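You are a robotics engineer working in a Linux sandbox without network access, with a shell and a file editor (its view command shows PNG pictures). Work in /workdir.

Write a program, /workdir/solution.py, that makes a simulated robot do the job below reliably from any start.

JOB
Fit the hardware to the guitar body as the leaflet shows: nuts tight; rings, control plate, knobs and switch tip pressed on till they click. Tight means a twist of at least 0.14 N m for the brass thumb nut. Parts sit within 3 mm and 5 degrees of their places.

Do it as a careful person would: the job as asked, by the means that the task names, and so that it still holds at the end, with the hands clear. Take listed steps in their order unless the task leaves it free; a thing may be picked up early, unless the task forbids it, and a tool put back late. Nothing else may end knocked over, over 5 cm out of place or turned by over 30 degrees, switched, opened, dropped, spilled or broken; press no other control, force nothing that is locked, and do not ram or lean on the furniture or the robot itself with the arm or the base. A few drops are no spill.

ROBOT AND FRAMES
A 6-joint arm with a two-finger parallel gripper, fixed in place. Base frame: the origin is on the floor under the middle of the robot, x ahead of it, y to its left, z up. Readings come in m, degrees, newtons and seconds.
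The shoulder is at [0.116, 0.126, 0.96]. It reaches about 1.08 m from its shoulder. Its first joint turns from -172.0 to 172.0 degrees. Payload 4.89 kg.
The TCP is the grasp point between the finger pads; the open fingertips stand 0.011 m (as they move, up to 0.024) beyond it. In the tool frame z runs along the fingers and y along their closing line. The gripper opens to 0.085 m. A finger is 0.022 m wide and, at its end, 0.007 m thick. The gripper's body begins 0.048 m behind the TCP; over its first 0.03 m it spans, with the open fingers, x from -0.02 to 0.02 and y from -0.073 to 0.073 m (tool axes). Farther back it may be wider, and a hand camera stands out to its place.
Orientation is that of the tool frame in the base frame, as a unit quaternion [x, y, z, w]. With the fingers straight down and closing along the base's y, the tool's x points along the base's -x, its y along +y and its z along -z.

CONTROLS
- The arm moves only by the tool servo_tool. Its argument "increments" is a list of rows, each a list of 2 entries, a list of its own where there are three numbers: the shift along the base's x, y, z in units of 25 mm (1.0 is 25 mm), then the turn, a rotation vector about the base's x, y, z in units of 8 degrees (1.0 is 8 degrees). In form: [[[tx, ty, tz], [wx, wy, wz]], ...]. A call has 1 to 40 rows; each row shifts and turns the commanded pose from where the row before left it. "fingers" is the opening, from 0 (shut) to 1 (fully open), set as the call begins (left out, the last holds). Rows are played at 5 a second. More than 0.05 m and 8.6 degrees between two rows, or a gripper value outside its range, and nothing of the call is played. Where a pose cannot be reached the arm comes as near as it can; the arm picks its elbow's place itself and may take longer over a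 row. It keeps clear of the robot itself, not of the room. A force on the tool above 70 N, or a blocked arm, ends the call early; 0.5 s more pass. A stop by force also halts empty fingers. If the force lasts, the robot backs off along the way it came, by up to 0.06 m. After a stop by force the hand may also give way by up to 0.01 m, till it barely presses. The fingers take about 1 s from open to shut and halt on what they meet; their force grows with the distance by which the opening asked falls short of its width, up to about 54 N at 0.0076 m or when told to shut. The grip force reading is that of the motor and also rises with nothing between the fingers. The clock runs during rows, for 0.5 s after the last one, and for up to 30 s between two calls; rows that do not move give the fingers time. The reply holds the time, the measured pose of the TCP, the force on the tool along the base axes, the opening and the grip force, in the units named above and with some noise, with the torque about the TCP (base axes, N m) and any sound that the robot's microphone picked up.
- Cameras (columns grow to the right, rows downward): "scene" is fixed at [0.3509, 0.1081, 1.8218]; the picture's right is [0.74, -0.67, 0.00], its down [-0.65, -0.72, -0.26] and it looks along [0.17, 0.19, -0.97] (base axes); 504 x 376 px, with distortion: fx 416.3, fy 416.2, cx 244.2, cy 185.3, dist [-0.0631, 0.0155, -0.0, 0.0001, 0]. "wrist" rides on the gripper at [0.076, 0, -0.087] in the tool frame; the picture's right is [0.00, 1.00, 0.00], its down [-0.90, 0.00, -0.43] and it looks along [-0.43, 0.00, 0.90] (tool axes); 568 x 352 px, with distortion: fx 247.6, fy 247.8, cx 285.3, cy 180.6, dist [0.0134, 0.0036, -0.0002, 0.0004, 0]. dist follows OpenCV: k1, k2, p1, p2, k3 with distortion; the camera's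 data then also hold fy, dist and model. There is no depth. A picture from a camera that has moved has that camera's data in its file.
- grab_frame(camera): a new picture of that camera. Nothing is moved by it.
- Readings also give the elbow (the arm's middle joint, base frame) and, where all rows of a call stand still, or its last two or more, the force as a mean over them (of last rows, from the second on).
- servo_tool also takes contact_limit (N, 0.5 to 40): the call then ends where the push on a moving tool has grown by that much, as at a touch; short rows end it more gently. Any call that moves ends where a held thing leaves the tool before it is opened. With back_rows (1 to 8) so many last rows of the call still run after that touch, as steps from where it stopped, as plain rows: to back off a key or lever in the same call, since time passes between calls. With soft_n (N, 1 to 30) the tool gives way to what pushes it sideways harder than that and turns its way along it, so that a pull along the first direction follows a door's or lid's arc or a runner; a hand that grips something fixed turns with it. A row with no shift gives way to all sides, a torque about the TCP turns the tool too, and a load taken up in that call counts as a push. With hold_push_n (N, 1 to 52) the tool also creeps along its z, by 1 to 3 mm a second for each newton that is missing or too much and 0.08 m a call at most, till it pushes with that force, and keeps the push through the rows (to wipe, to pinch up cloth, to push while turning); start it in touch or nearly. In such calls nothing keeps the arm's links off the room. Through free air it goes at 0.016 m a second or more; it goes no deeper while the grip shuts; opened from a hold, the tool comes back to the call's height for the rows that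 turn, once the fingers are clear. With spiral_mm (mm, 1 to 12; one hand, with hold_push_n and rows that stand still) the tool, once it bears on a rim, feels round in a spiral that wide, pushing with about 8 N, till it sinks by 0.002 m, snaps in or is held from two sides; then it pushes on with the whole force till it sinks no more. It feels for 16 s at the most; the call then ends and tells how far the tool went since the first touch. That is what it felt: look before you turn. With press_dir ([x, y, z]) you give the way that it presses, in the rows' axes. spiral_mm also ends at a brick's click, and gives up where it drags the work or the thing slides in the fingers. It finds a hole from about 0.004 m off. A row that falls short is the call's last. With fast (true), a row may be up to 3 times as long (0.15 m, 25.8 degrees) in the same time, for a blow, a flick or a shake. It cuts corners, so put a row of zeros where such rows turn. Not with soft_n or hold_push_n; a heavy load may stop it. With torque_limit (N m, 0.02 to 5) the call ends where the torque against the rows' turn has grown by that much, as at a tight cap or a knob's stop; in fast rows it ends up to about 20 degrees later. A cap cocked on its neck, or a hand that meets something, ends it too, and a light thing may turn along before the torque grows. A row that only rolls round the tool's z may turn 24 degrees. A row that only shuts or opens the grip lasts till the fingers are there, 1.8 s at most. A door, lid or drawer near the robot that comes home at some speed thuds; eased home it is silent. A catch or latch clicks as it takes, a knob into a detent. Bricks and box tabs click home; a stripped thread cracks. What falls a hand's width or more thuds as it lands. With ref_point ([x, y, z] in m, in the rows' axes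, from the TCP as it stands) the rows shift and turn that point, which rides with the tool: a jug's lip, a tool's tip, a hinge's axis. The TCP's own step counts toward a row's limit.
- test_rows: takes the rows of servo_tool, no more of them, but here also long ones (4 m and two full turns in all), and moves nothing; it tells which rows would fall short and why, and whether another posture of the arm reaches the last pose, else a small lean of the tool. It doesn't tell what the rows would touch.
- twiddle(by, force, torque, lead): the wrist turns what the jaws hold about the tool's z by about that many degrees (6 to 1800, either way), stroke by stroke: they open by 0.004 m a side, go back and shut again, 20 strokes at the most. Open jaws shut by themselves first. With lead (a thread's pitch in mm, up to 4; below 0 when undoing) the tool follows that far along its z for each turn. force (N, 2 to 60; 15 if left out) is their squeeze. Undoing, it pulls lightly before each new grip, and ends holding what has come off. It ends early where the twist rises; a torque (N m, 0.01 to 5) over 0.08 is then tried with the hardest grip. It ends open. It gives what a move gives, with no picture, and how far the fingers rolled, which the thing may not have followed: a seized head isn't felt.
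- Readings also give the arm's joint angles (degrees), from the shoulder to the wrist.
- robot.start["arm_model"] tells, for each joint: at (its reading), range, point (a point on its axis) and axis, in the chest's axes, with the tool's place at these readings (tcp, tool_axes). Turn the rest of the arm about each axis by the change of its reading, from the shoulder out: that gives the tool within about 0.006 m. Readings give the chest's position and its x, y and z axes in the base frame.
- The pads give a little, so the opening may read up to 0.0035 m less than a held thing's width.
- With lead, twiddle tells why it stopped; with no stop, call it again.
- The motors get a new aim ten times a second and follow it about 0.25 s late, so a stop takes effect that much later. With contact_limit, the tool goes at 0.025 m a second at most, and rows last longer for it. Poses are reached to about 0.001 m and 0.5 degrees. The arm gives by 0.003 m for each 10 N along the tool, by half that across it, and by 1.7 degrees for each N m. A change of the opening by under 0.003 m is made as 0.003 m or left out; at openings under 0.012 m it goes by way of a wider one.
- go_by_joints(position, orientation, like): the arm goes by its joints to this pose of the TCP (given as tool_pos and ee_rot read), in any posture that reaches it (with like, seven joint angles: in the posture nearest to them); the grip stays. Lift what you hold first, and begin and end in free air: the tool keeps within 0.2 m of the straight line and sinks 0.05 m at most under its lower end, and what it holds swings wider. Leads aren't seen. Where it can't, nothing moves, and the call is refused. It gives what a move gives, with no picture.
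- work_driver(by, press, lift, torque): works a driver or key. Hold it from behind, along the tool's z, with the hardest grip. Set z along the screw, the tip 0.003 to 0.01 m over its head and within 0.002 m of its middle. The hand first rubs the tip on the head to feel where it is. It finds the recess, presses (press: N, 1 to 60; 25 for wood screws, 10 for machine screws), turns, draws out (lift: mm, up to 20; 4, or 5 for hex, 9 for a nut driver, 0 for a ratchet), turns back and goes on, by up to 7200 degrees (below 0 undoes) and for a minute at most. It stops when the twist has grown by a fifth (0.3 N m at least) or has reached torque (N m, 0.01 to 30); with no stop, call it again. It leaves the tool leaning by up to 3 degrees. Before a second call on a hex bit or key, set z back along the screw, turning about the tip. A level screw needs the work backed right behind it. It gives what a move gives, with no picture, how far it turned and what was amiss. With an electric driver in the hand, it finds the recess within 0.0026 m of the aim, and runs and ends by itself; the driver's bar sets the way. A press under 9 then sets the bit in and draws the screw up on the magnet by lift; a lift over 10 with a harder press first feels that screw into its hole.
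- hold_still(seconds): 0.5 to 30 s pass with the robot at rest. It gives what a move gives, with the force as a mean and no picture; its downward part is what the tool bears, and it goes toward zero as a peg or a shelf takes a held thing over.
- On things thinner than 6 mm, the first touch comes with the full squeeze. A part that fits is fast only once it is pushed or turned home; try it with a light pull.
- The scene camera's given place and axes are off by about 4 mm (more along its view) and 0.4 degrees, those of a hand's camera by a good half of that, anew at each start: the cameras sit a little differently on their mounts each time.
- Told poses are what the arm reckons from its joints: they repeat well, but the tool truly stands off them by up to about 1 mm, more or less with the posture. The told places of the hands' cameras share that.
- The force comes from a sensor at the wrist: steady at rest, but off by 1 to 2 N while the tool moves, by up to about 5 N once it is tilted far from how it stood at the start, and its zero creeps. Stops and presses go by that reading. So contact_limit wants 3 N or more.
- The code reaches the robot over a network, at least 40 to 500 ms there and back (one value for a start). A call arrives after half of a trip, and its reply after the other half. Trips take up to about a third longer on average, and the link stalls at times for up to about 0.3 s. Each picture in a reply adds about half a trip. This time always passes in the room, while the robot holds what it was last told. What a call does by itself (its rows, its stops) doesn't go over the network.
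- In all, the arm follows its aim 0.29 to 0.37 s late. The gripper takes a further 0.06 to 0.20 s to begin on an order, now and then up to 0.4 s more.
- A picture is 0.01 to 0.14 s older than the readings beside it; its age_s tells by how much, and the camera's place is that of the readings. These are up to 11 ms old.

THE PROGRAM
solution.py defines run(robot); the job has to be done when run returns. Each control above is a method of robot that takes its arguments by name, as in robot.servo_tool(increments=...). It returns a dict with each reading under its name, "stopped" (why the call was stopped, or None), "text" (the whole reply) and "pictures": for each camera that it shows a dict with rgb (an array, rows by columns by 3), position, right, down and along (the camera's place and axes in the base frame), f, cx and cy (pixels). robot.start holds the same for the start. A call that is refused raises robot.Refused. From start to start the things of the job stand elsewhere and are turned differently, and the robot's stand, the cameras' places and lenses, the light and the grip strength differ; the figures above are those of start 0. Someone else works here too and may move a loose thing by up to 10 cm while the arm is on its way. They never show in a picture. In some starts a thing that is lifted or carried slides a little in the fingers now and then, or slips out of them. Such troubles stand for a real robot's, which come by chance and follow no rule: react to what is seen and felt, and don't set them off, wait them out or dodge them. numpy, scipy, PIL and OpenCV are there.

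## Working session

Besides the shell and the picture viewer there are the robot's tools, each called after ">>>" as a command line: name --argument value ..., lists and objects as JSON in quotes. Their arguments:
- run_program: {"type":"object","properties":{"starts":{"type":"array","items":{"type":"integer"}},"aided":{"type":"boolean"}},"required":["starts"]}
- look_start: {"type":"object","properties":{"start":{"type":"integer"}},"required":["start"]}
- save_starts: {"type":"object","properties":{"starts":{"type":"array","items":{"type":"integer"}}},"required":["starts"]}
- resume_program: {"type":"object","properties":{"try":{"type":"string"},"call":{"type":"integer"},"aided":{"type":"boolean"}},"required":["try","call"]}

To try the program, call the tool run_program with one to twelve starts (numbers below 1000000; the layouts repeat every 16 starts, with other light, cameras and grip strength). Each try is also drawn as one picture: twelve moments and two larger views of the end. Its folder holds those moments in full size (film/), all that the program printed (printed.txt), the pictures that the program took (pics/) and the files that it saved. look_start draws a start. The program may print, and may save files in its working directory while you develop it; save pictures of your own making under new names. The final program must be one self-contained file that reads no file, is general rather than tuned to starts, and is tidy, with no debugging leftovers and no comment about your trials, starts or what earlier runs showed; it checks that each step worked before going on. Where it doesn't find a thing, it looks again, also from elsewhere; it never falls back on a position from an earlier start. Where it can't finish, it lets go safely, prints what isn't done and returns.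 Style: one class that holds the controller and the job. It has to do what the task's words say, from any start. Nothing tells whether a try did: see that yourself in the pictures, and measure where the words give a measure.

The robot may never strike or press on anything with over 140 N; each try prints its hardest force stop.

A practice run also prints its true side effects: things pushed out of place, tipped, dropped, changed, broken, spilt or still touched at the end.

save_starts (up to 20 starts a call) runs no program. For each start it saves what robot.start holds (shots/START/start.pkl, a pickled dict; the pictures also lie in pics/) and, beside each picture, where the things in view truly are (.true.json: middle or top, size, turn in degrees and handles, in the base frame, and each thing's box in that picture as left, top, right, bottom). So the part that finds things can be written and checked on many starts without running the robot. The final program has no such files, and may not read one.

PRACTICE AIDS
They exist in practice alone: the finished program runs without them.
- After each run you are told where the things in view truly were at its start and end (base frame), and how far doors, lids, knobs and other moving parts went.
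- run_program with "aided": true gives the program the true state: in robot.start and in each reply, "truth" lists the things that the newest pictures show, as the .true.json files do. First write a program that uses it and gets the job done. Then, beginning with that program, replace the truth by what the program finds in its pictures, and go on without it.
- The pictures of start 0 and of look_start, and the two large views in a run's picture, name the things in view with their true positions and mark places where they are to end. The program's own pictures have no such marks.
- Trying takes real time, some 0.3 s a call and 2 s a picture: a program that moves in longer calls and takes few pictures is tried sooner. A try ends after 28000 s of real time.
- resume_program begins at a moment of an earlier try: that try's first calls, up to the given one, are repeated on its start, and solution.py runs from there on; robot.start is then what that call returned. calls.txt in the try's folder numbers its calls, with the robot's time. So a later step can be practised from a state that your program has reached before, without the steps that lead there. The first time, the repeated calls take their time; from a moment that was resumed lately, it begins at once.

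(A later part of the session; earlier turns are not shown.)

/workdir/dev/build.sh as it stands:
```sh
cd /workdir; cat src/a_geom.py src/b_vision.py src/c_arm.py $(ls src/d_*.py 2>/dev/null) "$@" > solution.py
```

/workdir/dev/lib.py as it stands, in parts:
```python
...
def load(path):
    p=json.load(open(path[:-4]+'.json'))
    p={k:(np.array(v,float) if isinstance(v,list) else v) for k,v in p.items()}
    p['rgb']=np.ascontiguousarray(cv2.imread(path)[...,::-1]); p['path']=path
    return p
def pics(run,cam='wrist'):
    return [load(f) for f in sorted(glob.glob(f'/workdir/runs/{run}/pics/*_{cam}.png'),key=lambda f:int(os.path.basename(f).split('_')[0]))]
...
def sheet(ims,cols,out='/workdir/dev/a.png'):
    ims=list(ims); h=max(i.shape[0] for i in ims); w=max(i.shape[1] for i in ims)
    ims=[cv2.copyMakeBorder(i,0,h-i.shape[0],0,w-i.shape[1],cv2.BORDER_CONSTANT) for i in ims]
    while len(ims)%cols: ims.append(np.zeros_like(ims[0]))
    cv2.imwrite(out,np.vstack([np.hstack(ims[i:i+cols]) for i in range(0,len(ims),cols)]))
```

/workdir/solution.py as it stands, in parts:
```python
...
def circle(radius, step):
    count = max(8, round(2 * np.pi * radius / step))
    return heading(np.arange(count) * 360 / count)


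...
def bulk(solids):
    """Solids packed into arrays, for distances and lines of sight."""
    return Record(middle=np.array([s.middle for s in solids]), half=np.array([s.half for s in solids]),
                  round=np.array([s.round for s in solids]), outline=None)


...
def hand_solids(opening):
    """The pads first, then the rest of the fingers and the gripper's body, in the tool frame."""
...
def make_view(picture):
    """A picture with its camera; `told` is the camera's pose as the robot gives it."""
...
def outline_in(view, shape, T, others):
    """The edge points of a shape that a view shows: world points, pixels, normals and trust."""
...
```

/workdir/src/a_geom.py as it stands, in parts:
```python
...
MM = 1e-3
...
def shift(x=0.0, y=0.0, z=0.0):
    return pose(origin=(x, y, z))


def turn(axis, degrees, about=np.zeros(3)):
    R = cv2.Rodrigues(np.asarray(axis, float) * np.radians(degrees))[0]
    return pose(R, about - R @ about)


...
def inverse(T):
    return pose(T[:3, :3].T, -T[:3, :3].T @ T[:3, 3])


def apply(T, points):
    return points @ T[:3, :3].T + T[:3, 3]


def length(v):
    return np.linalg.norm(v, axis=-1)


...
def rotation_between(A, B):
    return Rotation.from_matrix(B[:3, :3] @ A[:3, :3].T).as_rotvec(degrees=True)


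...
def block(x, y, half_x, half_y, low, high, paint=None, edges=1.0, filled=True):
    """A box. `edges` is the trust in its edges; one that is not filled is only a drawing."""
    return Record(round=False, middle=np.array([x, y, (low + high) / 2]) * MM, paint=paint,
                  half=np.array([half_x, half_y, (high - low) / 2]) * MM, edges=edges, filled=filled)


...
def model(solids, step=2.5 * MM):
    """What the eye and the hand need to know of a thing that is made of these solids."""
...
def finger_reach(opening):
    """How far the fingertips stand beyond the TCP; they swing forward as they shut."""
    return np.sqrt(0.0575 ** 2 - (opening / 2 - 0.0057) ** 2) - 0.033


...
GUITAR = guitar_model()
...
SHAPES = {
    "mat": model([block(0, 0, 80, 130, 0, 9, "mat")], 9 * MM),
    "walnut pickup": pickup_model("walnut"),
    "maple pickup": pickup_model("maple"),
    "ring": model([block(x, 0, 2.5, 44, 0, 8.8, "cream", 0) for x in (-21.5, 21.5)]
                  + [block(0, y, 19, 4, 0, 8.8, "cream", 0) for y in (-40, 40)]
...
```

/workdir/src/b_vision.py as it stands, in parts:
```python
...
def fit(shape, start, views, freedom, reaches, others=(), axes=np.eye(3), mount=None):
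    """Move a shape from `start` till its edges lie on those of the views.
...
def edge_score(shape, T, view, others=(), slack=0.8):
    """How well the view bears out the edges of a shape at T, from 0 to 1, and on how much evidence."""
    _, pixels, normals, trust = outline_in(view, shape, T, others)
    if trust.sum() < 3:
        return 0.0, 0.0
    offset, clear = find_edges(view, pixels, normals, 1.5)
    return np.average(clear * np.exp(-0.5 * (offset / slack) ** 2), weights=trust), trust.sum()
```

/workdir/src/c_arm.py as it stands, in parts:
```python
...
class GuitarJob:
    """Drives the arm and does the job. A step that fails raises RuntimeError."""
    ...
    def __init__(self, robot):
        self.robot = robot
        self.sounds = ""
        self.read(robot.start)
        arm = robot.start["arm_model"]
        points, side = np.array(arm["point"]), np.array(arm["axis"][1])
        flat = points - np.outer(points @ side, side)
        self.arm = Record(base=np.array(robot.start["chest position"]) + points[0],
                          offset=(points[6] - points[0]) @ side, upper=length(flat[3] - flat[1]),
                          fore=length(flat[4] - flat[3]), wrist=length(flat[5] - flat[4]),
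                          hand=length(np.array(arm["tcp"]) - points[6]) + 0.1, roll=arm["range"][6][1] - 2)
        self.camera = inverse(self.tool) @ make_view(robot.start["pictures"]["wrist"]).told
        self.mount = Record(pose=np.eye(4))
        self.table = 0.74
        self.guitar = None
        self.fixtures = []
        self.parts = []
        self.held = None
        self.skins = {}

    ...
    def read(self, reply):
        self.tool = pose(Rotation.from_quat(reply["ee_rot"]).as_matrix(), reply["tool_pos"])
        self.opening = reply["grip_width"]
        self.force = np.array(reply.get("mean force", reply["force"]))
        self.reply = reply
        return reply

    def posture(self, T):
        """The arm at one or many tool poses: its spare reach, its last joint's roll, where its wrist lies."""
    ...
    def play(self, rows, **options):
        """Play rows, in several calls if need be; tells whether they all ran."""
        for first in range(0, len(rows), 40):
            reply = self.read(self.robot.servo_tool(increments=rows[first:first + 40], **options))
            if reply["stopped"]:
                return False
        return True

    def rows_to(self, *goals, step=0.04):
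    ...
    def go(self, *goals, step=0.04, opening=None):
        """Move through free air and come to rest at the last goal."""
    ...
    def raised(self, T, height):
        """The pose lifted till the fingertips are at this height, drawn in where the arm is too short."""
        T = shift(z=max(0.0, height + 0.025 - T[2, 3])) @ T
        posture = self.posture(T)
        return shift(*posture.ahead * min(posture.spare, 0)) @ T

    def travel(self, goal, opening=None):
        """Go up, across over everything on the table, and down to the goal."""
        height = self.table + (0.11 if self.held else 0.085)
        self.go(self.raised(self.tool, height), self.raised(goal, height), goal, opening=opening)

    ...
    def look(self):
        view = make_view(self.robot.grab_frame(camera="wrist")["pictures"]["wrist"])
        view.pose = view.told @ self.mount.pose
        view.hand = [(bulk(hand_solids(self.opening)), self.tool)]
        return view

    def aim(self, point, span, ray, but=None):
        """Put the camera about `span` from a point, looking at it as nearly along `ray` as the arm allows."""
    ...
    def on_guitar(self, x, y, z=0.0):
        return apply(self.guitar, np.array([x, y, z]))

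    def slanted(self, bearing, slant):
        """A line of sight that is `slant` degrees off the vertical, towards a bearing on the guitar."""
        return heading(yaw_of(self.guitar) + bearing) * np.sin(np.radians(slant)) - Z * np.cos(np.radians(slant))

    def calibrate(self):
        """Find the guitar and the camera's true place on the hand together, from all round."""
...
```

```bash
cd /workdir; cat > dev/x_manip.py <<'E'

NAMES={'pickup ring':'ring','brass thumb nut':'nut','wooden knob':'knob'}
def say(job,tag):
    r=job.reply; P=apply(inverse(job.guitar),job.tool[:3,3])*1000
    extra={k:v for k,v in r.items() if k not in('t','tool_pos','ee_rot','force','moment','grip_width','gripper_force','joint angles','elbow','chest position','chest axes','stopped','text','pictures','truth','mean force')}
    print(' ',tag,'tcp',np.round(P,1),'w %.1f'%(job.opening*1000),'F',np.round(job.force,1),'stop',r['stopped'],extra)
def settle(job,goal):
    for _ in range(3):
        if length(goal[:3,3]-job.tool[:3,3])<.3*MM and length(rotation_between(job.tool,goal))<.25: break
        job.play(job.rows_to(goal)+[job.STILL])
def rel(A,B):
    D=inverse(A)@B; return np.round(np.r_[D[:3,3]*1000,Rotation.from_matrix(D[:3,:3]).as_rotvec(degrees=True)],1)
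def run(robot):
    job=GuitarJob(robot); T=robot.start['truth']
    b=[t for t in T if t['name']=='guitar body'][0]
    job.guitar=shift(*b['centre'][:2],.78)@turn(Z,b['yaw'])
    job.go(job.raised(job.tool,0.95))
    job.calibrate()
    job.fixtures=[(model([block(0,0,250,160,-10,0,'mat')],0.05),job.guitar@shift(0,.18,-.04)@turn(X,50)@shift(0,.16,0))]
    todo=[(NAMES.get(t['name'],t['name']),t) for t in T]
    # name, x,y, entry z, yaw, finger low above part bottom, travel, finish
    for name,x,y,entry,yaw,low,depth,finish in (
        ('walnut pickup',-10,0,0,0,18,20,None),('maple pickup',63.8,0,0,0,18,20,None),
        ('ring',-10,0,12,0,2,14,'press'),('ring',63.8,0,12,0,2,14,'press'),
        ('tailpiece',-110,0,25,0,3,25,None),('bridge',-62,0,18,0,3,16,None),
        ('nut',-110,-41,25,0,3,12,'turn'),('nut',-110,41,25,0,3,12,'turn'),
        ('control plate',-66.1,-96,0,-90,9,9,'press2'),('knob',-102.1,-96,18,0,4,16,'press'),('knob',-66.1,-96,18,0,4,16,'press')):
        k=[n for n,_ in todo].index(name); t=todo.pop(k)[1]; S=SHAPES[name]
        P=shift(*t['centre'][:2],t['foot_top_z'][0])@turn(Z,t['yaw']-(90 if name=='control plate' else 0))
        c=apply(P,S.centre); V=[job.aim(c,.165,r) for r in (job.slanted(60,15),job.slanted(130,40))]
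        P0=P; P=fit(S,P,V,(3,3,1,.2,.2,3),(4,3,2,1.5,1.2,1.2))
        print(name,'fit',rel(P0,P),[round(edge_score(S,P,v)[0],2) for v in V])
        w=S.high[0]*2; op=w+10*MM
        target=job.guitar@shift(x*MM,y*MM,entry*MM)@turn(Z,yaw)
        opts=[]
        spins=range(0,360,15) if name in('nut','knob') else (0,180)
        for s in spins:
            G=turn(Z,s+90)@shift(z=low*MM+finger_reach(w))@turn(Y,180)
            for s2 in ([0] if name=='control plate' else spins):
                tg=target@turn(Z,s2)
                if name in('nut','knob'):
                    if abs((inverse(job.guitar)@tg@G)[0 if name=='nut' else 1,1])<.99: continue
                a,b_=job.posture(P@G),job.posture(tg@G)
                if a.ok and b_.ok: opts.append((abs(a.roll)+abs(b_.roll),G,tg))
        _,G,target=min(opts,key=lambda o:o[0])
        job.travel(shift(z=.03)@P@G,op); job.go(P@G,step=.015); settle(job,P@G)
        job.play([job.STILL]*4,fingers=0); say(job,'grip'); 
        G=inverse(P)@job.tool; job.held=True
        job.go(shift(z=.02)@job.tool,step=.01)
        hover=shift(z=.004)@target@G
        job.travel(shift(z=.01)@hover); settle(job,hover)
        v=job.look(); Q0=job.tool@inverse(G)
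        Q=fit(S,Q0,[v],(1.5,.5,.5,.3,2,.5),(4,3,2,1.5,1.2,1.2),axes=job.tool[:3,:3])
        g=fit(GUITAR,job.guitar,[v],(2,2,.1,.02,.02,.7),(3,2,1.5,1.2),others=[(S,Q)])
        print('  inhand',rel(job.tool,Q@inverse(Q0)@job.tool),round(edge_score(S,Q,v)[0],2),'guitar',rel(job.guitar,g),round(edge_score(GUITAR,g,v,[(S,Q)])[0],2))
        target=g@inverse(job.guitar)@target; job.guitar=g; G=inverse(Q)@job.tool
        settle(job,shift(z=.003)@target@G); say(job,'hover'); print('  off',rel(target,job.tool@inverse(G)))
        job.play([[[0,0,-.04],[0,0,0]]]*(depth+3),contact_limit=6); say(job,'down'); print('  off',rel(target,job.tool@inverse(G)))
        job.look()
        if finish=='press':
            job.play([job.STILL]*12,hold_push_n=45); say(job,'press'); print(job.reply['text'])
            job.play([[[0,0,.2],[0,0,0]]]*2+[job.STILL]); say(job,'unload')
        if finish=='turn':
            job.read(robot.twiddle(by=1800,force=15,torque=.2,lead=1.0)); say(job,'twiddle'); print(job.reply['text']); job.look()
        job.play([job.STILL]*3,fingers=(w+8*MM)/.085); job.held=None; say(job,'open')
        job.play(job.rows_to(shift(z=.035)@job.tool,step=.015)+[job.STILL]); job.look()
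        if finish=='press2':
            job.go(shift(z=.01)@job.tool,opening=.016); job.play([[[0,0,-.08],[0,0,0]]]*25,contact_limit=5); say(job,'touch')
            job.play([job.STILL]*12,hold_push_n=45); say(job,'press'); job.play(job.rows_to(shift(z=.05)@job.tool,step=.015)+[job.STILL])
    for r in (job.slanted(90,10),job.slanted(60,45)): v=job.aim(job.on_guitar(-.04,-.02),.2,r)
E
bash dev/build.sh dev/x_manip.py; python3 -c "import solution"
```

```text
(no output)
```

>>> run_program --starts '[127]' --aided true

```text
start 127: the program crashed; ended at 33 s after 15 calls; force stops 0; side effects: none; picture: runs/011_start127/film.png
truly, at the start (base frame, m): guitar body middle [0.589, 0.441, 0.773], turned -45.0 degrees; maple pickup middle [0.848, 0.24, 0.762], turned 139.0 degrees; walnut pickup middle [0.867, 0.149, 0.762], turned -136.0 degrees; bridge middle [0.366, 0.705, 0.756], turned -45.0 degrees; tailpiece middle [0.395, 0.67, 0.755], turned -45.0 degrees; pickup ring middle [0.717, 0.169, 0.753], turned -52.0 degrees; pickup ring middle [0.766, 0.106, 0.753], turned -52.0 degrees; brass thumb nut middle [0.445, 0.616, 0.755], turned -176.0 degrees; brass thumb nut middle [0.462, 0.752, 0.746], turned -22.0 degrees; control plate middle [0.329, 0.605, 0.764], turned -45.0 degrees; wooden knob middle [0.252, 0.515, 0.748], turned -5.0 degrees; wooden knob middle [0.322, 0.539, 0.757], turned 113.0 degrees; switch tip middle [0.332, 0.477, 0.746], turned -153.0 degrees; hardware board middle [0.346, 0.622, 0.744], turned -45.0 degrees
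truly, at the end (base frame, m): guitar body middle [0.589, 0.441, 0.773], turned -45.0 degrees; maple pickup middle [0.848, 0.24, 0.762], turned 139.0 degrees; walnut pickup middle [0.867, 0.149, 0.762], turned -136.0 degrees; bridge middle [0.366, 0.705, 0.756], turned -45.0 degrees; tailpiece middle [0.395, 0.67, 0.755], turned -45.0 degrees; pickup ring middle [0.717, 0.169, 0.753], turned -52.0 degrees; pickup ring middle [0.766, 0.106, 0.753], turned -52.0 degrees; brass thumb nut middle [0.445, 0.616, 0.755], turned -176.0 degrees; brass thumb nut middle [0.462, 0.752, 0.746], turned -22.0 degrees; control plate middle [0.329, 0.605, 0.764], turned -45.0 degrees; wooden knob middle [0.252, 0.515, 0.748], turned -5.0 degrees; wooden knob middle [0.322, 0.539, 0.757], turned 113.0 degrees; switch tip middle [0.332, 0.477, 0.746], turned -153.0 degrees; pickup board middle [0.785, 0.172, 0.744], turned -52.0 degrees; yellow plug middle [1.087, 0.287, 0.751], turned 45.0 degrees; yellow patch lead middle [1.026, 0.375, 0.748]
walnut pickup fit [-0.8 -0.9 -0.4 -0.1  0.  -0.2] [np.float64(0.72), np.float64(0.74)]
Traceback (most recent call last):
  File "solution.py", line 678, in run
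    _,G,target=min(opts,key=lambda o:o[0])
               ~~~^^^^^^^^^^^^^^^^^^^^^^^^
ValueError: min() iterable argument is empty
```

```bash
cd /workdir; cat > dev/fake.py <<'E'
import pickle,sys,numpy as np
sys.path.insert(0,'/workdir')
class Fake:
    def __init__(s,n=15): s.start=pickle.load(open(f'/workdir/shots/{n}/start.pkl','rb'))
E
python3 - <<'E'
import sys; sys.path.insert(0,'dev')
from fake import *
from solution import *
job=GuitarJob(Fake())
P=shift(.867,.149,.749)@turn(Z,-136)
for s in (0,180):
    G=turn(Z,s+90)@shift(z=.018+finger_reach(.036))@turn(Y,180)
    print(job.posture(P@G)); print(job.posture(shift(.58,.45,.78)@turn(Z,-45)@G))
print(job.arm, SHAPES['walnut pickup'].high, finger_reach(.036))
E
```

```text
namespace(spare=np.float64(-0.001807142107331683), roll=np.float64(47.0909289949928), ahead=array([0.99981874, 0.01903915, 0.        ]), ok=np.False_, joints=array([[0.867     , 0.149     , 0.97217005],
       [0.867     , 0.149     , 1.03217005],
       [0.86697124, 0.14899945, 1.03217005],
       [0.86951507, 0.01541337, 1.03217005]]))
namespace(spare=np.float64(0.12865949624127182), roll=np.float64(-15.3267636033143), ahead=array([0.86886285, 0.49505287, 0.        ]), ok=np.True_, joints=array([[0.58      , 0.45      , 1.00317005],
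       [0.58      , 0.45      , 1.06317005],
       [0.57997501, 0.44998576, 1.06317005],
       [0.64611917, 0.33389673, 1.06317005]]))
namespace(spare=np.float64(-0.001807142107331683), roll=np.float64(-132.9090710050072), ahead=array([0.99981874, 0.01903915, 0.        ]), ok=np.False_, joints=array([[0.867     , 0.149     , 0.97217005],
       [0.867     , 0.149     , 1.03217005],
       [0.86697124, 0.14899945, 1.03217005],
       [0.86951507, 0.01541337, 1.03217005]]))
namespace(spare=np.float64(0.12865949624127182), roll=np.float64(164.6732363966857), ahead=array([0.86886285, 0.49505287, 0.        ]), ok=np.True_, joints=array([[0.58      , 0.45      , 1.00317005],
       [0.58      , 0.45      , 1.06317005],
       [0.57997501, 0.44998576, 1.06317005],
       [0.64611917, 0.33389673, 1.06317005]]))
namespace(base=array([0.0601, 0.    , 0.9601]), offset=np.float64(0.1336103), upper=np.float64(0.42495648379538914), fore=np.float64(0.39199981819890406), wrist=np.float64(2.8764447174530035e-05), hand=np.float64(0.2420010211230891), roll=173.0) [0.018  0.035  0.0255] 0.023169030612963222
```

```bash
cd /workdir; python3 - <<'E'
import sys; sys.path.insert(0,'dev')
from fake import *
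for n in (0,15):
    a=Fake(n).start['arm_model']
    for k in a: print(k,np.round(a[k],4).tolist() if not isinstance(a[k],str) else a[k])
E
```

```text
at [-23.85, -14.63, 0.0, 119.29, 104.76, 89.95, -24.05]
range [[-170.0, 170.0], [-95.0, 112.0], [0.0, 0.0], [2.0, 164.0], [-66.0, 273.0], [-170.0, 170.0], [-175.0, 175.0]]
point [[0.06, 0.0, 0.0], [0.1158, 0.1262, 0.0], [0.1158, 0.1262, 0.0], [-0.0354, 0.0498, 0.4112], [0.3115, -0.1035, 0.312], [0.3628, 0.0126, 0.312], [0.4545, -0.0278, 0.2122]]
axis [[0.0, 0.0, 1.0], [0.4043, 0.9146, 0.0], [0.0, 0.0, 0.0], [0.4043, 0.9146, 0.0], [-0.4043, -0.9146, 0.0], [-0.9146, 0.4043, -0.0018], [0.002, 0.0001, -1.0]]Traceback (most recent call last):
  File "<stdin>", line 5, in <module>
    return _wrapfunc(a, 'round', decimals=decimals, out=out)
    return _wrapit(obj, method, *args, **kwds)
    result = getattr(arr, method)(*args, **kwds)
numpy._core._exceptions._UFuncOutputCastingError: Cannot cast ufunc 'multiply' output from dtype('float64') to dtype('bool') with casting rule 'same_kind'
```

```bash
cd /workdir; python3 - <<'E'
s=open('src/c_arm.py').read()
a=s.index('        points, side = np.array(arm["point"])'); b=s.index('        self.camera = ')
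s=s[:a]+'''        points, axes = np.array(arm["point"]), np.array(arm["axis"])
        flat = points - np.outer(points @ axes[1], axes[1])
        self.arm = Record(base=np.array(robot.start["chest position"]) + points[0], roll=arm["range"][6][1] - 2,
                          offset=(points[6] - points[0]) @ axes[1], upper=length(flat[3] - flat[1]),
                          fore=length(flat[4] - flat[3]), wrist=abs((points[6] - points[4]) @ axes[5]),
                          hand=(arm["tcp"] - points[5]) @ axes[6])
'''+s[b:]
open('src/c_arm.py','w').write(s)
E
bash dev/build.sh dev/x_manip.py; python3 - <<'E'
import sys; sys.path.insert(0,'dev')
from fake import *
from solution import *
for n in (0,15): print(GuitarJob(Fake(n)).arm)
E
```

```text
namespace(base=array([ 6.0e-02, -1.0e-04,  9.6e-01]), roll=173.0, offset=np.float64(0.13407047000000002), upper=np.float64(0.4249947563951223), fore=np.float64(0.3920218592228353), wrist=np.float64(0.10000265000000003), hand=np.float64(0.24197996000000002))
namespace(base=array([0.0601, 0.    , 0.9601]), roll=173.0, offset=np.float64(0.1336103), upper=np.float64(0.42495648379538914), fore=np.float64(0.39199981819890406), wrist=np.float64(0.09995969999999998), hand=np.float64(0.24202975999999998))
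```

>>> run_program --starts '[127]' --aided true

```text
start 127: the program crashed; ended at 487 s after 244 calls; force stops 1, the hardest at 70 N; side effects: gtr knob0 is still touched; picture: runs/012_start127/film.png
truly, at the start (base frame, m): guitar body middle [0.589, 0.441, 0.773], turned -45.0 degrees; maple pickup middle [0.848, 0.24, 0.762], turned 139.0 degrees; walnut pickup middle [0.867, 0.149, 0.762], turned -136.0 degrees; bridge middle [0.366, 0.705, 0.756], turned -45.0 degrees; tailpiece middle [0.395, 0.67, 0.755], turned -45.0 degrees; pickup ring middle [0.717, 0.169, 0.753], turned -52.0 degrees; pickup ring middle [0.766, 0.106, 0.753], turned -52.0 degrees; brass thumb nut middle [0.445, 0.616, 0.755], turned -176.0 degrees; brass thumb nut middle [0.462, 0.752, 0.746], turned -22.0 degrees; control plate middle [0.329, 0.605, 0.764], turned -45.0 degrees; wooden knob middle [0.252, 0.515, 0.748], turned -5.0 degrees; wooden knob middle [0.322, 0.539, 0.757], turned 113.0 degrees; switch tip middle [0.332, 0.477, 0.746], turned -153.0 degrees; hardware board middle [0.346, 0.622, 0.744], turned -45.0 degrees
truly, at the end (base frame, m): guitar body middle [0.589, 0.441, 0.773], turned -45.0 degrees; maple pickup middle [0.635, 0.397, 0.781], turned 135.0 degrees; walnut pickup middle [0.583, 0.449, 0.781], turned -45.0 degrees; bridge middle [0.546, 0.486, 0.791], turned -44.0 degrees; tailpiece middle [0.512, 0.519, 0.788], turned -44.0 degrees; pickup ring middle [0.584, 0.449, 0.785], turned -45.0 degrees; pickup ring middle [0.635, 0.397, 0.785], turned -44.0 degrees; brass thumb nut middle [0.459, 0.53, 0.789], turned 127.0 degrees; brass thumb nut middle [0.541, 0.548, 0.804], turned 178.0 degrees; control plate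 middle [0.476, 0.42, 0.784], turned -44.0 degrees; wooden knob middle [0.25, 0.514, 0.758], turned -13.0 degrees; wooden knob middle [0.318, 0.544, 0.757], turned 113.0 degrees; switch tip middle [0.332, 0.477, 0.746], turned -153.0 degrees; hardware board middle [0.342, 0.627, 0.744], turned -45.0 degrees
F [ 0.1 -0.1  0.8] stop None {"joints allow a turn about the tool's z of": [20.0, -320.0], 'stops so far': '1, the hardest at 70 N'}
control plate fit [-0.5 -0.4 -0.7  0.  -0.1 -0. ] [np.float64(0.78), np.float64(0.66)]
  grip tcp [-300.   -68.2    2. ] w 29.9 F [-0.3 -0.1  0.7] stop None {"joints allow a turn about the tool's z of": [70.0, -270.0], 'stops so far': '1, the hardest at 70 N'}
  inhand [-0.4  1.3 -0.4 -0.   0.5  0. ] 0.74 guitar [ 0.1  0.1 -0.  -0.  -0.  -0.2] 0.31
  hover tcp [-67.4 -98.2  35.8] w 29.9 F [0.3 0.  0. ] stop None {"joints allow a turn about the tool's z of": [90.0, -250.0], 'stops so far': '1, the hardest at 70 N'}
  off [ 0.8 -0.8  3.1 -0.4  0.  -0.1]
  down tcp [-66.2 -97.8  31. ] w 29.9 F [ 2.6 -0.7 -0.8] stop stopped in row 8: the force on the tool changed by as much as was asked; the commanded pose now lies on the row's line, as far along as the tool got {"joints allow a turn about the tool's z of": [90.0, -250.0], 'stops so far': '1, the hardest at 70 N', 'stopped in row 8': "the force on the tool changed by as much as was asked; the commanded pose now lies on the row's line, as far along as the tool got"}
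  off [ 0.4  0.5 -1.7 -0.2  0.2  0. ]
  open tcp [-67.3 -97.5  31.2] w 38.0 F [ 0.2 -0.   0.4] stop None {"joints allow a turn about the tool's z of": [90.0, -250.0], 'stops so far': '1, the hardest at 70 N'}
  touch tcp [-67.5 -97.3  28.2] w 15.9 F [-0.1  0.1  3.9] stop None {"joints allow a turn about the tool's z of": [90.0, -250.0], 'stops so far': '1, the hardest at 70 N'}
  press tcp [-67.4 -97.   26.5] w 15.1 F [-7.7 -5.2 39. ] stop None {"joints allow a turn about the tool's z of": [90.0, -250.0], 'heard': 'snap', 'stops so far': '1, the hardest at 70 N'}
knob fit [ 0.7  1.1  1.3 -0.   0.  -0. ] [np.float64(0.53), np.float64(0.53)]
  grip tcp [-290.4 -184.9   -6.8] w 17.7 F [ 1.  -4.6 24.8] stop None {"joints allow a turn about the tool's z of": [170.0, -170.0], 'stops so far': '1, the hardest at 70 N'}
Traceback (most recent call last):
  File "solution.py", line 682, in run
    job.go(shift(z=.02)@job.tool,step=.01)
    ~~~~~~^^^^^^^^^^^^^^^^^^^^^^^^^^^^^^^^
  File "solution.py", line 550, in go
    raise RuntimeError("the arm fell short of its goal")
RuntimeError: the arm fell short of its goal
```

```bash
cd /workdir; sed -e "s/\"joints allow a turn about the tool's z of\": \[[^]]*\],\? \?//; s/'stops so far': '[^']*',\? \?//; s/: the force on the tool changed.*//" runs/012_start127/printed.txt | cut -c1-420 | head -120
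```

```text
walnut pickup fit [-0.7 -0.9 -0.2 -0.1  0.  -0.2] [np.float64(0.72), np.float64(0.73)]
  grip tcp [402.5 -13.   12. ] w 36.0 F [-0.4  0.1 -0.4] stop None {}
  inhand [-1.   0.7  0.2  0.1 -0.8 -0.1] 0.82 guitar [-0.1 -0.1  0.1  0.  -0.   0.1] 0.78
  hover tcp [-9.6 -0.8 44.4] w 36.0 F [-0.5  0.1 -1.3] stop None {}
  off [-0.2  0.2  2.6  0.3  0.1  0.2]
  down tcp [-9.4 -0.3 30.4] w 36.0 F [-1.  -0.3 -0.1] stop stopped in row 19
  off [  0.1   0.8 -11.4   0.5   0.    0.3]
  open tcp [-9.3 -0.2 30.4] w 44.1 F [-0.6 -0.   0.1] stop None {}
maple pickup fit [ 0.5 -0.9  0.1 -0.   0.1 -0.6] [np.float64(0.59), np.float64(0.62)]
  grip tcp [325.7  37.9  11.1] w 36.0 F [-0.7 -0.2  0.2] stop None {}
  inhand [ 0.7 -0.4  0.5 -0.  -0.9  0. ] 0.77 guitar [ 0.2  0.2 -0.   0.  -0.   0. ] 0.69
  hover tcp [63.4  0.9 44.3] w 36.0 F [-0.1 -0.1 -1.1] stop None {}
  off [ 0.8 -0.4  3.2  0.2 -0.2 -0.3]
  down tcp [63.6  0.6 30.3] w 36.0 F [-0.1  0.  -0.3] stop stopped in row 19
  off [  0.5  -0.3 -10.8  -0.2  -0.1  -0.2]
  open tcp [63.5  0.7 30.3] w 44.1 F [-0.   0.1 -0.3] stop None {}
ring fit [-1.   0.7 -0.4 -0.1 -0.1  0.3] [np.float64(0.87), np.float64(0.83)]
  grip tcp [ 281.4 -105.2   -7.2] w 48.1 F [-0.6  0.4  0.5] stop None {}
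  inhand [ 0.1  0.4  0.3 -0.  -0.1 -0. ] 0.84 guitar [-0.3 -0.1  0.   0.  -0.  -0. ] 0.63
  hover tcp [-9.6 -0.4 37.3] w 48.1 F [-0.1 -0.1  0.1] stop None {}
  off [-0.3  0.   2.1  0.   0.2 -0.1]
  down tcp [-9.6 -0.2 25.1] w 48.1 F [0.3 0.2 0.6] stop stopped in row 17
  off [ -0.3   0.2 -10.1   0.    0.2  -0.1]
  press tcp [-8.9  1.5 22.1] w 48.1 F [-8.1 -4.  36.6] stop None {}
t: 143.7
tool_pos: [0.5849, 0.4497, 0.8013]
ee_rot: [-0.385, 0.923, 0.0, 0.001]
force: [-8.3, 0.9, 44.9]
mean force: [-8.07, -4.05, 36.59]
moment: [-0.24, 0.77, -0.03]
grip_width: 0.0481
gripper_force: 49.4
joint angles: [29.4, 39.8, 0.0, 88.7, 128.5, 90.0, -15.9]
elbow: [0.2939, 0.14, 1.286]
joints allow a turn about the tool's z of: [190.0, -160.0]
chest position: [-0.0008, -0.0008, 0.9598]
chest axes: [[1.0, 0.0, 0.0008], [0.0, 1.0, 0.001], [-0.0008, -0.001, 1.0]]
  unload tcp [-8.9  1.5 22.1] w 48.1 F [-3.2 -3.3  1.8] stop stopped in row 1: the force on the tool passed its limit at 70 N (the readings are from after the stop); the commanded pose is now the measured one {'stopped in row 1': 'the force on the tool passed its limit at 70 N (the readings are from after the stop); the commanded pose is now the measured one'}
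  open tcp [-8.9  1.5 22.1] w 56.8 F [-0.4  0.  -0.3] stop None {'heard': 'snap', }
ring fit [-1.   1.5 -0.7 -0.1 -0.   0.3] [np.float64(0.88), np.float64(0.85)]
  grip tcp [ 360.6 -114.1   -5.5] w 48.1 F [-0.4  0.2  1.5] stop None {}
  inhand [ 0.3  0.6  0.   0.1 -0.2 -0. ] 0.83 guitar [ 0.1  0.1 -0.1  0.  -0.   0. ] 0.55
  hover tcp [64.5  0.1 39.4] w 48.1 F [-0.5  0.4  0.3] stop None {}
  off [ 0.3 -0.3  2.5 -0.1 -0.   0.2]
  down tcp [64.1  0.  26.4] w 48.1 F [-0.3  0.3  0.8] stop stopped in row 16
  off [ -0.1  -0.4 -10.5  -0.1  -0.    0.2]
  press tcp [64.3  0.8 22.4] w 48.1 F [-6.9 -2.3 36.3] stop None {'heard': 'snap', }
t: 186.4
tool_pos: [0.6366, 0.3978, 0.8014]
ee_rot: [-0.388, 0.922, 0.001, 0.003]
force: [-7.7, -2.6, 43.9]
mean force: [-6.86, -2.27, 36.34]
moment: [-0.12, 0.22, 0.01]
grip_width: 0.0481
gripper_force: 49.8
joint angles: [23.5, 40.7, 0.0, 87.0, 128.0, 89.9, -22.1]
elbow: [0.3119, 0.1171, 1.282]
joints allow a turn about the tool's z of: [190.0, -150.0]
chest position: [-0.0008, -0.0006, 0.9599]
chest axes: [[1.0, 0.0, 0.0011], [0.0, 1.0, 0.0006], [-0.0011, -0.0006, 1.0]]
heard: snap
stops so far: 1, the hardest at 70 N
  unload tcp [64.3  0.8 22.4] w 48.1 F [-2.3  0.4 23. ] stop None {}
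  open tcp [64.3  0.8 22.5] w 56.8 F [0.3 0.2 0.6] stop None {}
tailpiece fit [-1.1  0.6 -0.6 -0.  -0.  -0. ] [np.float64(0.7), np.float64(0.79)]
  grip tcp [-300.5   25.7   -3.1] w 18.0 F [-0.1 -0.3  0.2] stop None {}
  inhand [ 0.1  0.9  0.4  0.  -0.2 -0. ] 0.8 guitar [ 0.1 -0.2 -0.   0.  -0.  -0.1] 0.53
  hover tcp [-1.089e+02  1.000e-01  5.630e+01] w 18.0 F [-0.3  0.2 -0.5] stop None {}
  off [ 0.7 -0.3  2.8  0.1  0.   0.1]
  down tcp [-109.2    0.6   30.4] w 18.0 F [-1.  -0.1  0.5] stop stopped in row 28
  off [  0.3   0.2 -23.1   0.    0.1   0.1]
  open tcp [-109.2    0.6   30.4] w 26.1 F [-0.6 -0.   0.4] stop None {}
bridge fit [-0.9  0.4 -0.7  0.   0.  -0. ] [np.float64(0.73), np.float64(0.7)]
  grip tcp [-345.2   29.2   -4.1] w 13.9 F [0.6 0.3 0.3] stop None {}
  inhand [-0.   0.5 -0.1  0.   0.   0.3] 0.76 guitar [-0.6  0.4  0.  -0.  -0.   0.1] 0.42
  hover tcp [-61.6   0.   47.7] w 13.9 F [-0.1 -0.3 -0.1] stop None {}
  off [-0.3  0.   2.4  0.2  0.3  0.3]
  down tcp [-61.5   0.2  31.5] w 13.9 F [-0.4 -0.3  0.3] stop stopped in row 19
  off [ -0.2   0.2 -13.8   0.2   0.3   0.3]
  open tcp [-61.5   0.3  31.5] w 22.0 F [-0.2 -0.4  0.2] stop None {}
nut fit [-0.3 -0.8 -1.   0.  -0.   0. ] [np.float64(0.54), np.float64(0.55)]
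  grip tcp [-225.6   22.5   -5. ] w 20.0 F [ 0.3 -0.1  0.2] stop None {}
  inhand [-0.7  0.2  0.2  0.   2.1 -0. ] 0.48 guitar [ 0.4 -0.1 -0.   0.  -0.  -0.1] 0.44
  hover tcp [-109.8  -40.3   53.7] w 20.0 F [0.1 0.4 0.1] stop None {}
  off [-0.7 -0.6  2.  -0.2 -0.4  0.1]
  down tcp [-109.7  -40.5   49.1] w 20.0 F [-0.2  0.1  0.1] stop stopped in row 8
  off [-0.7 -0.4 -2.6 -0.1 -0.4  0.1]
  twiddle tcp [-109.4  -39.3   49.5] w 0.0 F [-0.5  0.   0.7] stop the grip shut on nothing {'fingers rolled': 160.0, 'strokes': 2}
t: 320.5
tool_pos: [0.4849, 0.4914, 0.8288]
ee_rot: [-0.539, 0.842, 0.007, 0.017]
force: [-0.4, 0.0, 0.4]
mean force: [-0.5, 0.04, 0.66]
moment: [0.0, -0.04, 0.0]
grip_width: 0.0
gripper_force: 41.0
joint angles: [37.0, 32.2, 0.0, 97.9, 132.2, 89.4, -28.3]
elbow: [0.237, 0.142, 1.3201]
chest position: [-0.0001, -0.0, 0.96]
chest axes: [[1.0, 0.0, 0.0], [0.0, 1.0, 0.0], [0.0, 0.0, 1.0]]
stops so far: 1, the hardest at 70 N
fingers rolled: 160.0
strokes: 2
stopped: the grip shut on nothing
  open tcp [-110.3  -39.9   49.4] w 28.1 F [-0.1  0.   0.6] stop None {}
nut fit [-0.5  0.6 -0.6 -0.  -0.  -0. ] [np.float64(0.52), np.float64(0.48)]
  grip tcp [-309.3  130.1  -12.9] w 19.1 F [-0.1  0.1 -0. ] stop None {}
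  inhand [ 0.5  0.3 -0.   0.  -0.1 -0. ] 0.5 guitar [-0.6 -0.3 -0.  -0.  -0.  -0.1] 0.38
  hover tcp [-109.4   41.5   55. ] w 19.1 F [ 0.1  0.2 -0.1] stop None {}
  off [ 0.2 -0.1  2.7  0.  -0.1 -0.1]
  down tcp [-109.1   41.1   47.5] w 18.8 F [0.3 0.2 0.4] stop stopped in row 13
  off [ 0.4 -0.5 -4.8 -0.   0.  -0.3]
  twiddle tcp [-109.3   40.3   45.6] w 28.4 F [ 0.2 -0.1  0.8] stop None {'fingers rolled': 881.0, 'strokes': 7}
t: 412.5
tool_pos: [0.5406, 0.5483, 0.8249]
ee_rot: [0.841, 0.542, 0.006, -0.001]
force: [0.1, -0.1, 1.0]
mean force: [0.15, -0.13, 0.78]
moment: [0.0, 0.01, 0.0]
grip_width: 0.0284
```

View /workdir/runs/012_start127/film.png

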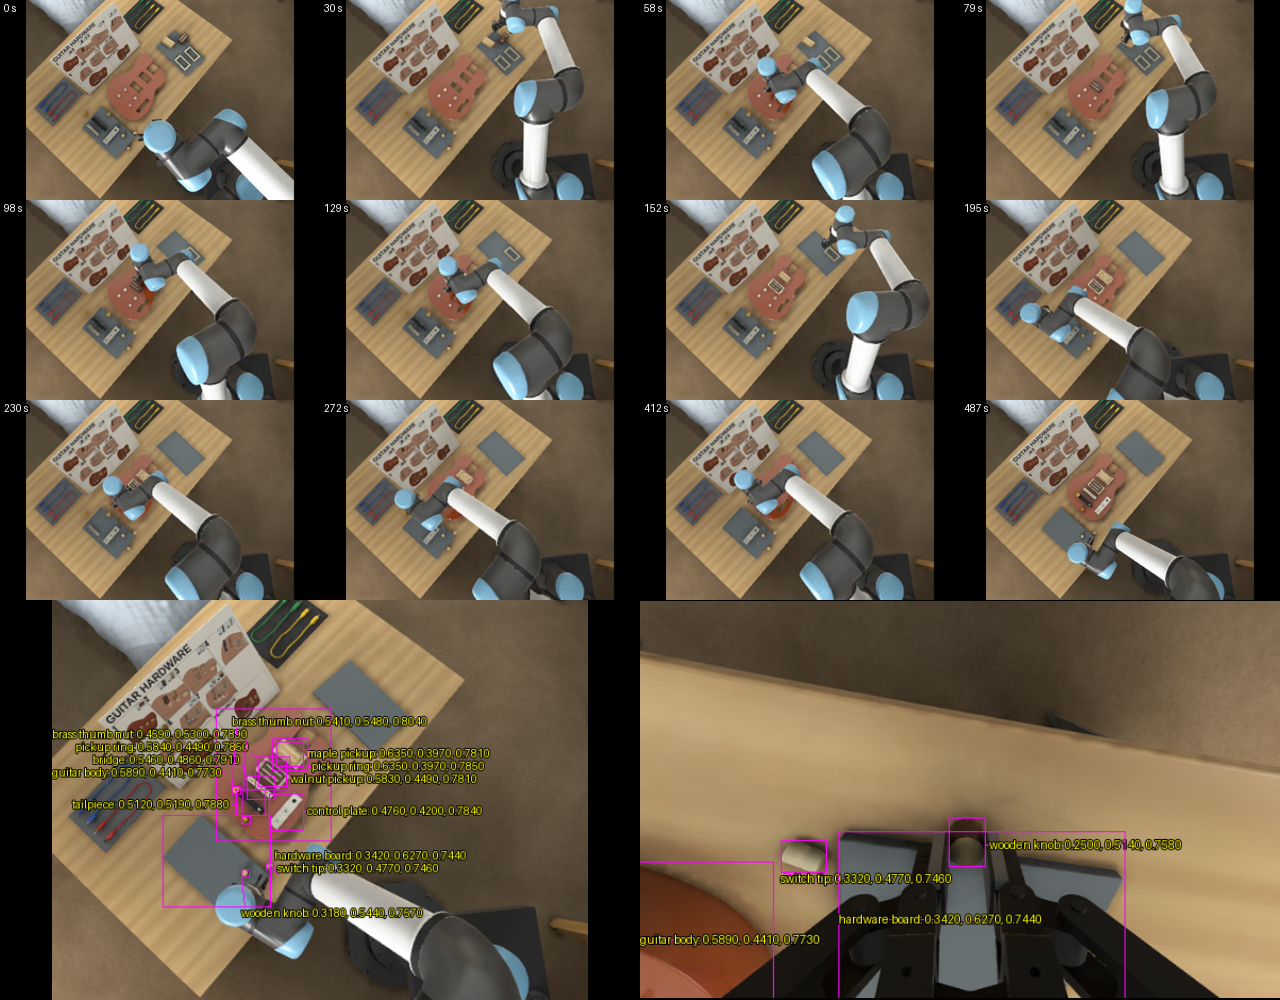

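```bash
cd /workdir; grep -n -A22 "fingers rolled': 881" runs/012_start127/printed.txt | cut -c1-200 | tail -12; grep -n twiddle runs/012_start127/calls.txt; sed -n 165,215p runs/012_start127/calls.txt | cut -c1-130; ls runs/012_start127/pics/*.png | tail -16
```

```text
124-chest position: [-0.0001, -0.0, 0.96]
125-chest axes: [[1.0, 0.0, 0.0], [0.0, 1.0, 0.0], [0.0, 0.0, 1.0]]
126-stops so far: 1, the hardest at 70 N
127-fingers rolled: 881.0
128-strokes: 7
129-  open tcp [-109.3   40.3   45.6] w 28.4 F [ 0.1 -0.1  0.8] stop None {"joints allow a turn about the tool's z of": [20.0, -320.0], 'stops so far': '1, the hardest at 70 N'}
130-control plate fit [-0.5 -0.4 -0.7  0.  -0.1 -0. ] [np.float64(0.78), np.float64(0.66)]
131-  grip tcp [-300.   -68.2    2. ] w 29.9 F [-0.3 -0.1  0.7] stop None {"joints allow a turn about the tool's z of": [70.0, -270.0], 'stops so far': '1, the hardest at 70 N'}
132-  inhand [-0.4  1.3 -0.4 -0.   0.5  0. ] 0.74 guitar [ 0.1  0.1 -0.  -0.  -0.  -0.2] 0.31
133-  hover tcp [-67.4 -98.2  35.8] w 29.9 F [0.3 0.  0. ] stop None {"joints allow a turn about the tool's z of": [90.0, -250.0], 'stops so far': '1, the hardest at 70 N'}
134-  off [ 0.8 -0.8  3.1 -0.4  0.  -0.1]
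135-  down tcp [-66.2 -97.8  31. ] w 29.9 F [ 2.6 -0.7 -0.8] stop stopped in row 8: the force on the tool changed by as much as was asked; the commanded pose now lies on the row's line, as far along a
180:180 320.5 s twiddle
201:201 412.5 s twiddle
165 280.9 s servo_tool
166 282.1 s servo_tool
167 283.3 s servo_tool
168 284.5 s servo_tool
169 286.6 s servo_tool
170 288.2 s servo_tool
171 290.7 s servo_tool
172 291.9 s servo_tool
173 293.1 s servo_tool
174 293.2 s grab_frame
175 294.6 s servo_tool
176 295.8 s servo_tool
177 296.9 s servo_tool
178 299.2 s servo_tool
179 299.4 s grab_frame
180 320.5 s twiddle
181 320.7 s grab_frame
182 322.5 s servo_tool
183 324.1 s servo_tool
184 324.2 s grab_frame
185 328.5 s servo_tool
186 328.7 s grab_frame
187 332.5 s servo_tool
188 332.7 s grab_frame
189 335.8 s servo_tool
190 337.4 s servo_tool
191 339.6 s servo_tool
192 341.1 s servo_tool
193 344.1 s servo_tool
194 345.3 s servo_tool
195 346.5 s servo_tool
196 346.6 s grab_frame
197 347.9 s servo_tool
198 349.1 s servo_tool
199 352.3 s servo_tool
200 352.5 s grab_frame
201 412.5 s twiddle
202 412.6 s grab_frame
203 414.1 s servo_tool
204 415.7 s servo_tool
205 415.8 s grab_frame
206 421.9 s servo_tool
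207 422.1 s grab_frame
208 425.7 s servo_tool
209 425.9 s grab_frame
210 431.5 s servo_tool
211 432.9 s servo_tool
212 434.0 s servo_tool
213 435.2 s servo_tool
214 436.4 s servo_tool
215 438.6 s servo_tool
runs/012_start127/pics/210_wrist.png
runs/012_start127/pics/213_wrist.png
runs/012_start127/pics/216_wrist.png
runs/012_start127/pics/218_wrist.png
runs/012_start127/pics/220_wrist.png
runs/012_start127/pics/229_wrist.png
runs/012_start127/pics/233_wrist.png
runs/012_start127/pics/236_wrist.png
runs/012_start127/pics/239_wrist.png
runs/012_start127/pics/241_wrist.png
runs/012_start127/pics/243_wrist.png
runs/012_start127/pics/256_wrist.png
runs/012_start127/pics/261_wrist.png
runs/012_start127/pics/264_wrist.png
runs/012_start127/pics/271_wrist.png
runs/012_start127/pics/273_wrist.png
```

```bash
cd /workdir; python3 - <<'E'
import sys; sys.path.insert(0,'dev')
from lib import *
P=pics('012_start127'); 
ims=[]
for p in P[-20:-2]:
    im=p['rgb'][100:300,185:385][...,::-1]; im=cv2.resize(im,None,fx=1.35,fy=1.35,interpolation=cv2.INTER_CUBIC).copy()
    cv2.putText(im,p['path'][-13:-10],(4,14),0,0.5,(0,255,255),1); ims.append(im)
sheet(ims,6)
E
```

```text
(no output)
```

View /workdir/dev/a.png

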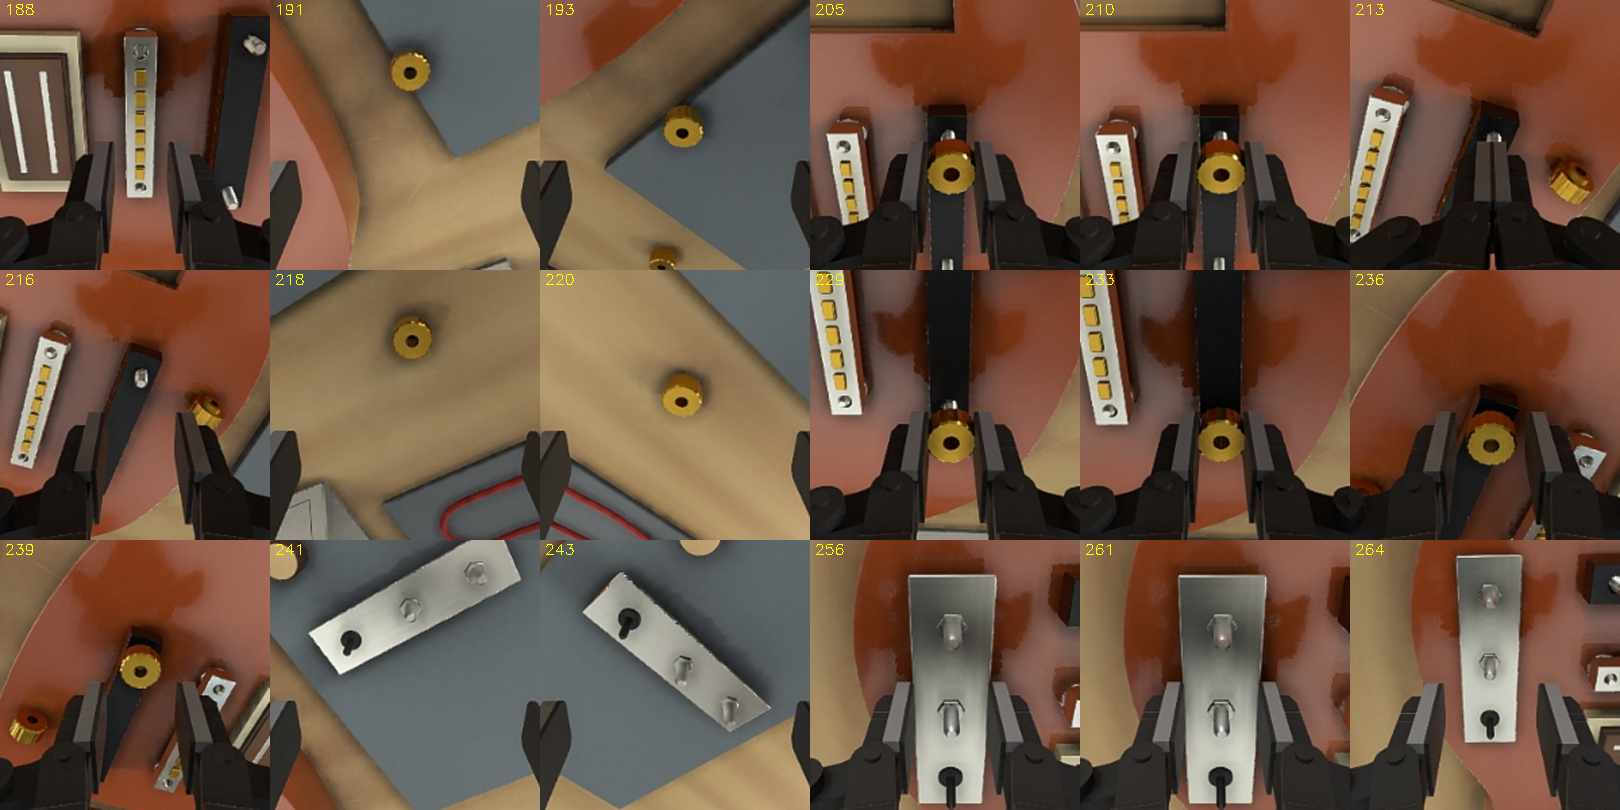

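```bash
cd /workdir
cat > dev/data.py <<'E'
import sys,pickle,glob,os; sys.path[:0]=['/workdir/dev','/workdir']
from lib import *
from solution import *
NAMES={'pickup ring':'ring','brass thumb nut':'nut','wooden knob':'knob'}
RUNS=['010_start112']+[f'009_start{s}' for s in range(113,120)]+['008_start8']+[f'010_start{s}' for s in range(121,128)]
def dataset(k):
    run=RUNS[k]; L=pickle.load(open(f'/workdir/runs/{run}/log.pkl','rb'))
    V=[]
    for p,(kind,tag,tool) in zip(pics(run)[1:],L['log']):
        v=make_view(p); v.pose=v.told@L['mount']; v.hand=[(bulk(hand_solids(.085)),v.told@inverse(L['camera']))]; v.kind,v.tag,v.p=kind,tag,p; V.append(v)
    L['views']=V; L['scene']=make_view(pics(run,'scene')[0]); L['wrist0']=make_view(pics(run)[0]); return L
def draw(v,items,gain=1.0,scale=2,box=None):
    im=cv2.resize(np.clip(v.image[...,::-1]*gain,0,255).astype(np.uint8),None,fx=scale,fy=scale,interpolation=cv2.INTER_CUBIC)
    for S,T in items:
        for u in outline_in(v,S,T,())[1]: cv2.circle(im,tuple(np.round((u+.5)*scale-.5).astype(int)),1,(0,255,0),-1)
    return im
E
python3 - <<'E'
import sys; sys.path.insert(0,'dev')
from data import *
for k in (0,12):
    L=dataset(k); print([t for t in L['truth'] if 'leaflet' in t['name']])
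ims=[cv2.resize(dataset(k)['scene'].image[...,::-1].astype(np.uint8),None,fx=.78,fy=.78,interpolation=cv2.INTER_AREA) for k in range(16)]
sheet(ims,4)
E
```

```text
[{'name': 'guitar leaflet', 'centre': [0.781, 0.538, 0.873], 'size': [0.42, 0.193, 0.265], 'yaw': -45.0, 'tilt': 0, 'foot_top_z': [0.74, 1.005]}]
[{'name': 'guitar leaflet', 'centre': [0.82, 0.587, 0.873], 'size': [0.42, 0.193, 0.265], 'yaw': -40.0, 'tilt': 0, 'foot_top_z': [0.74, 1.005]}]
```

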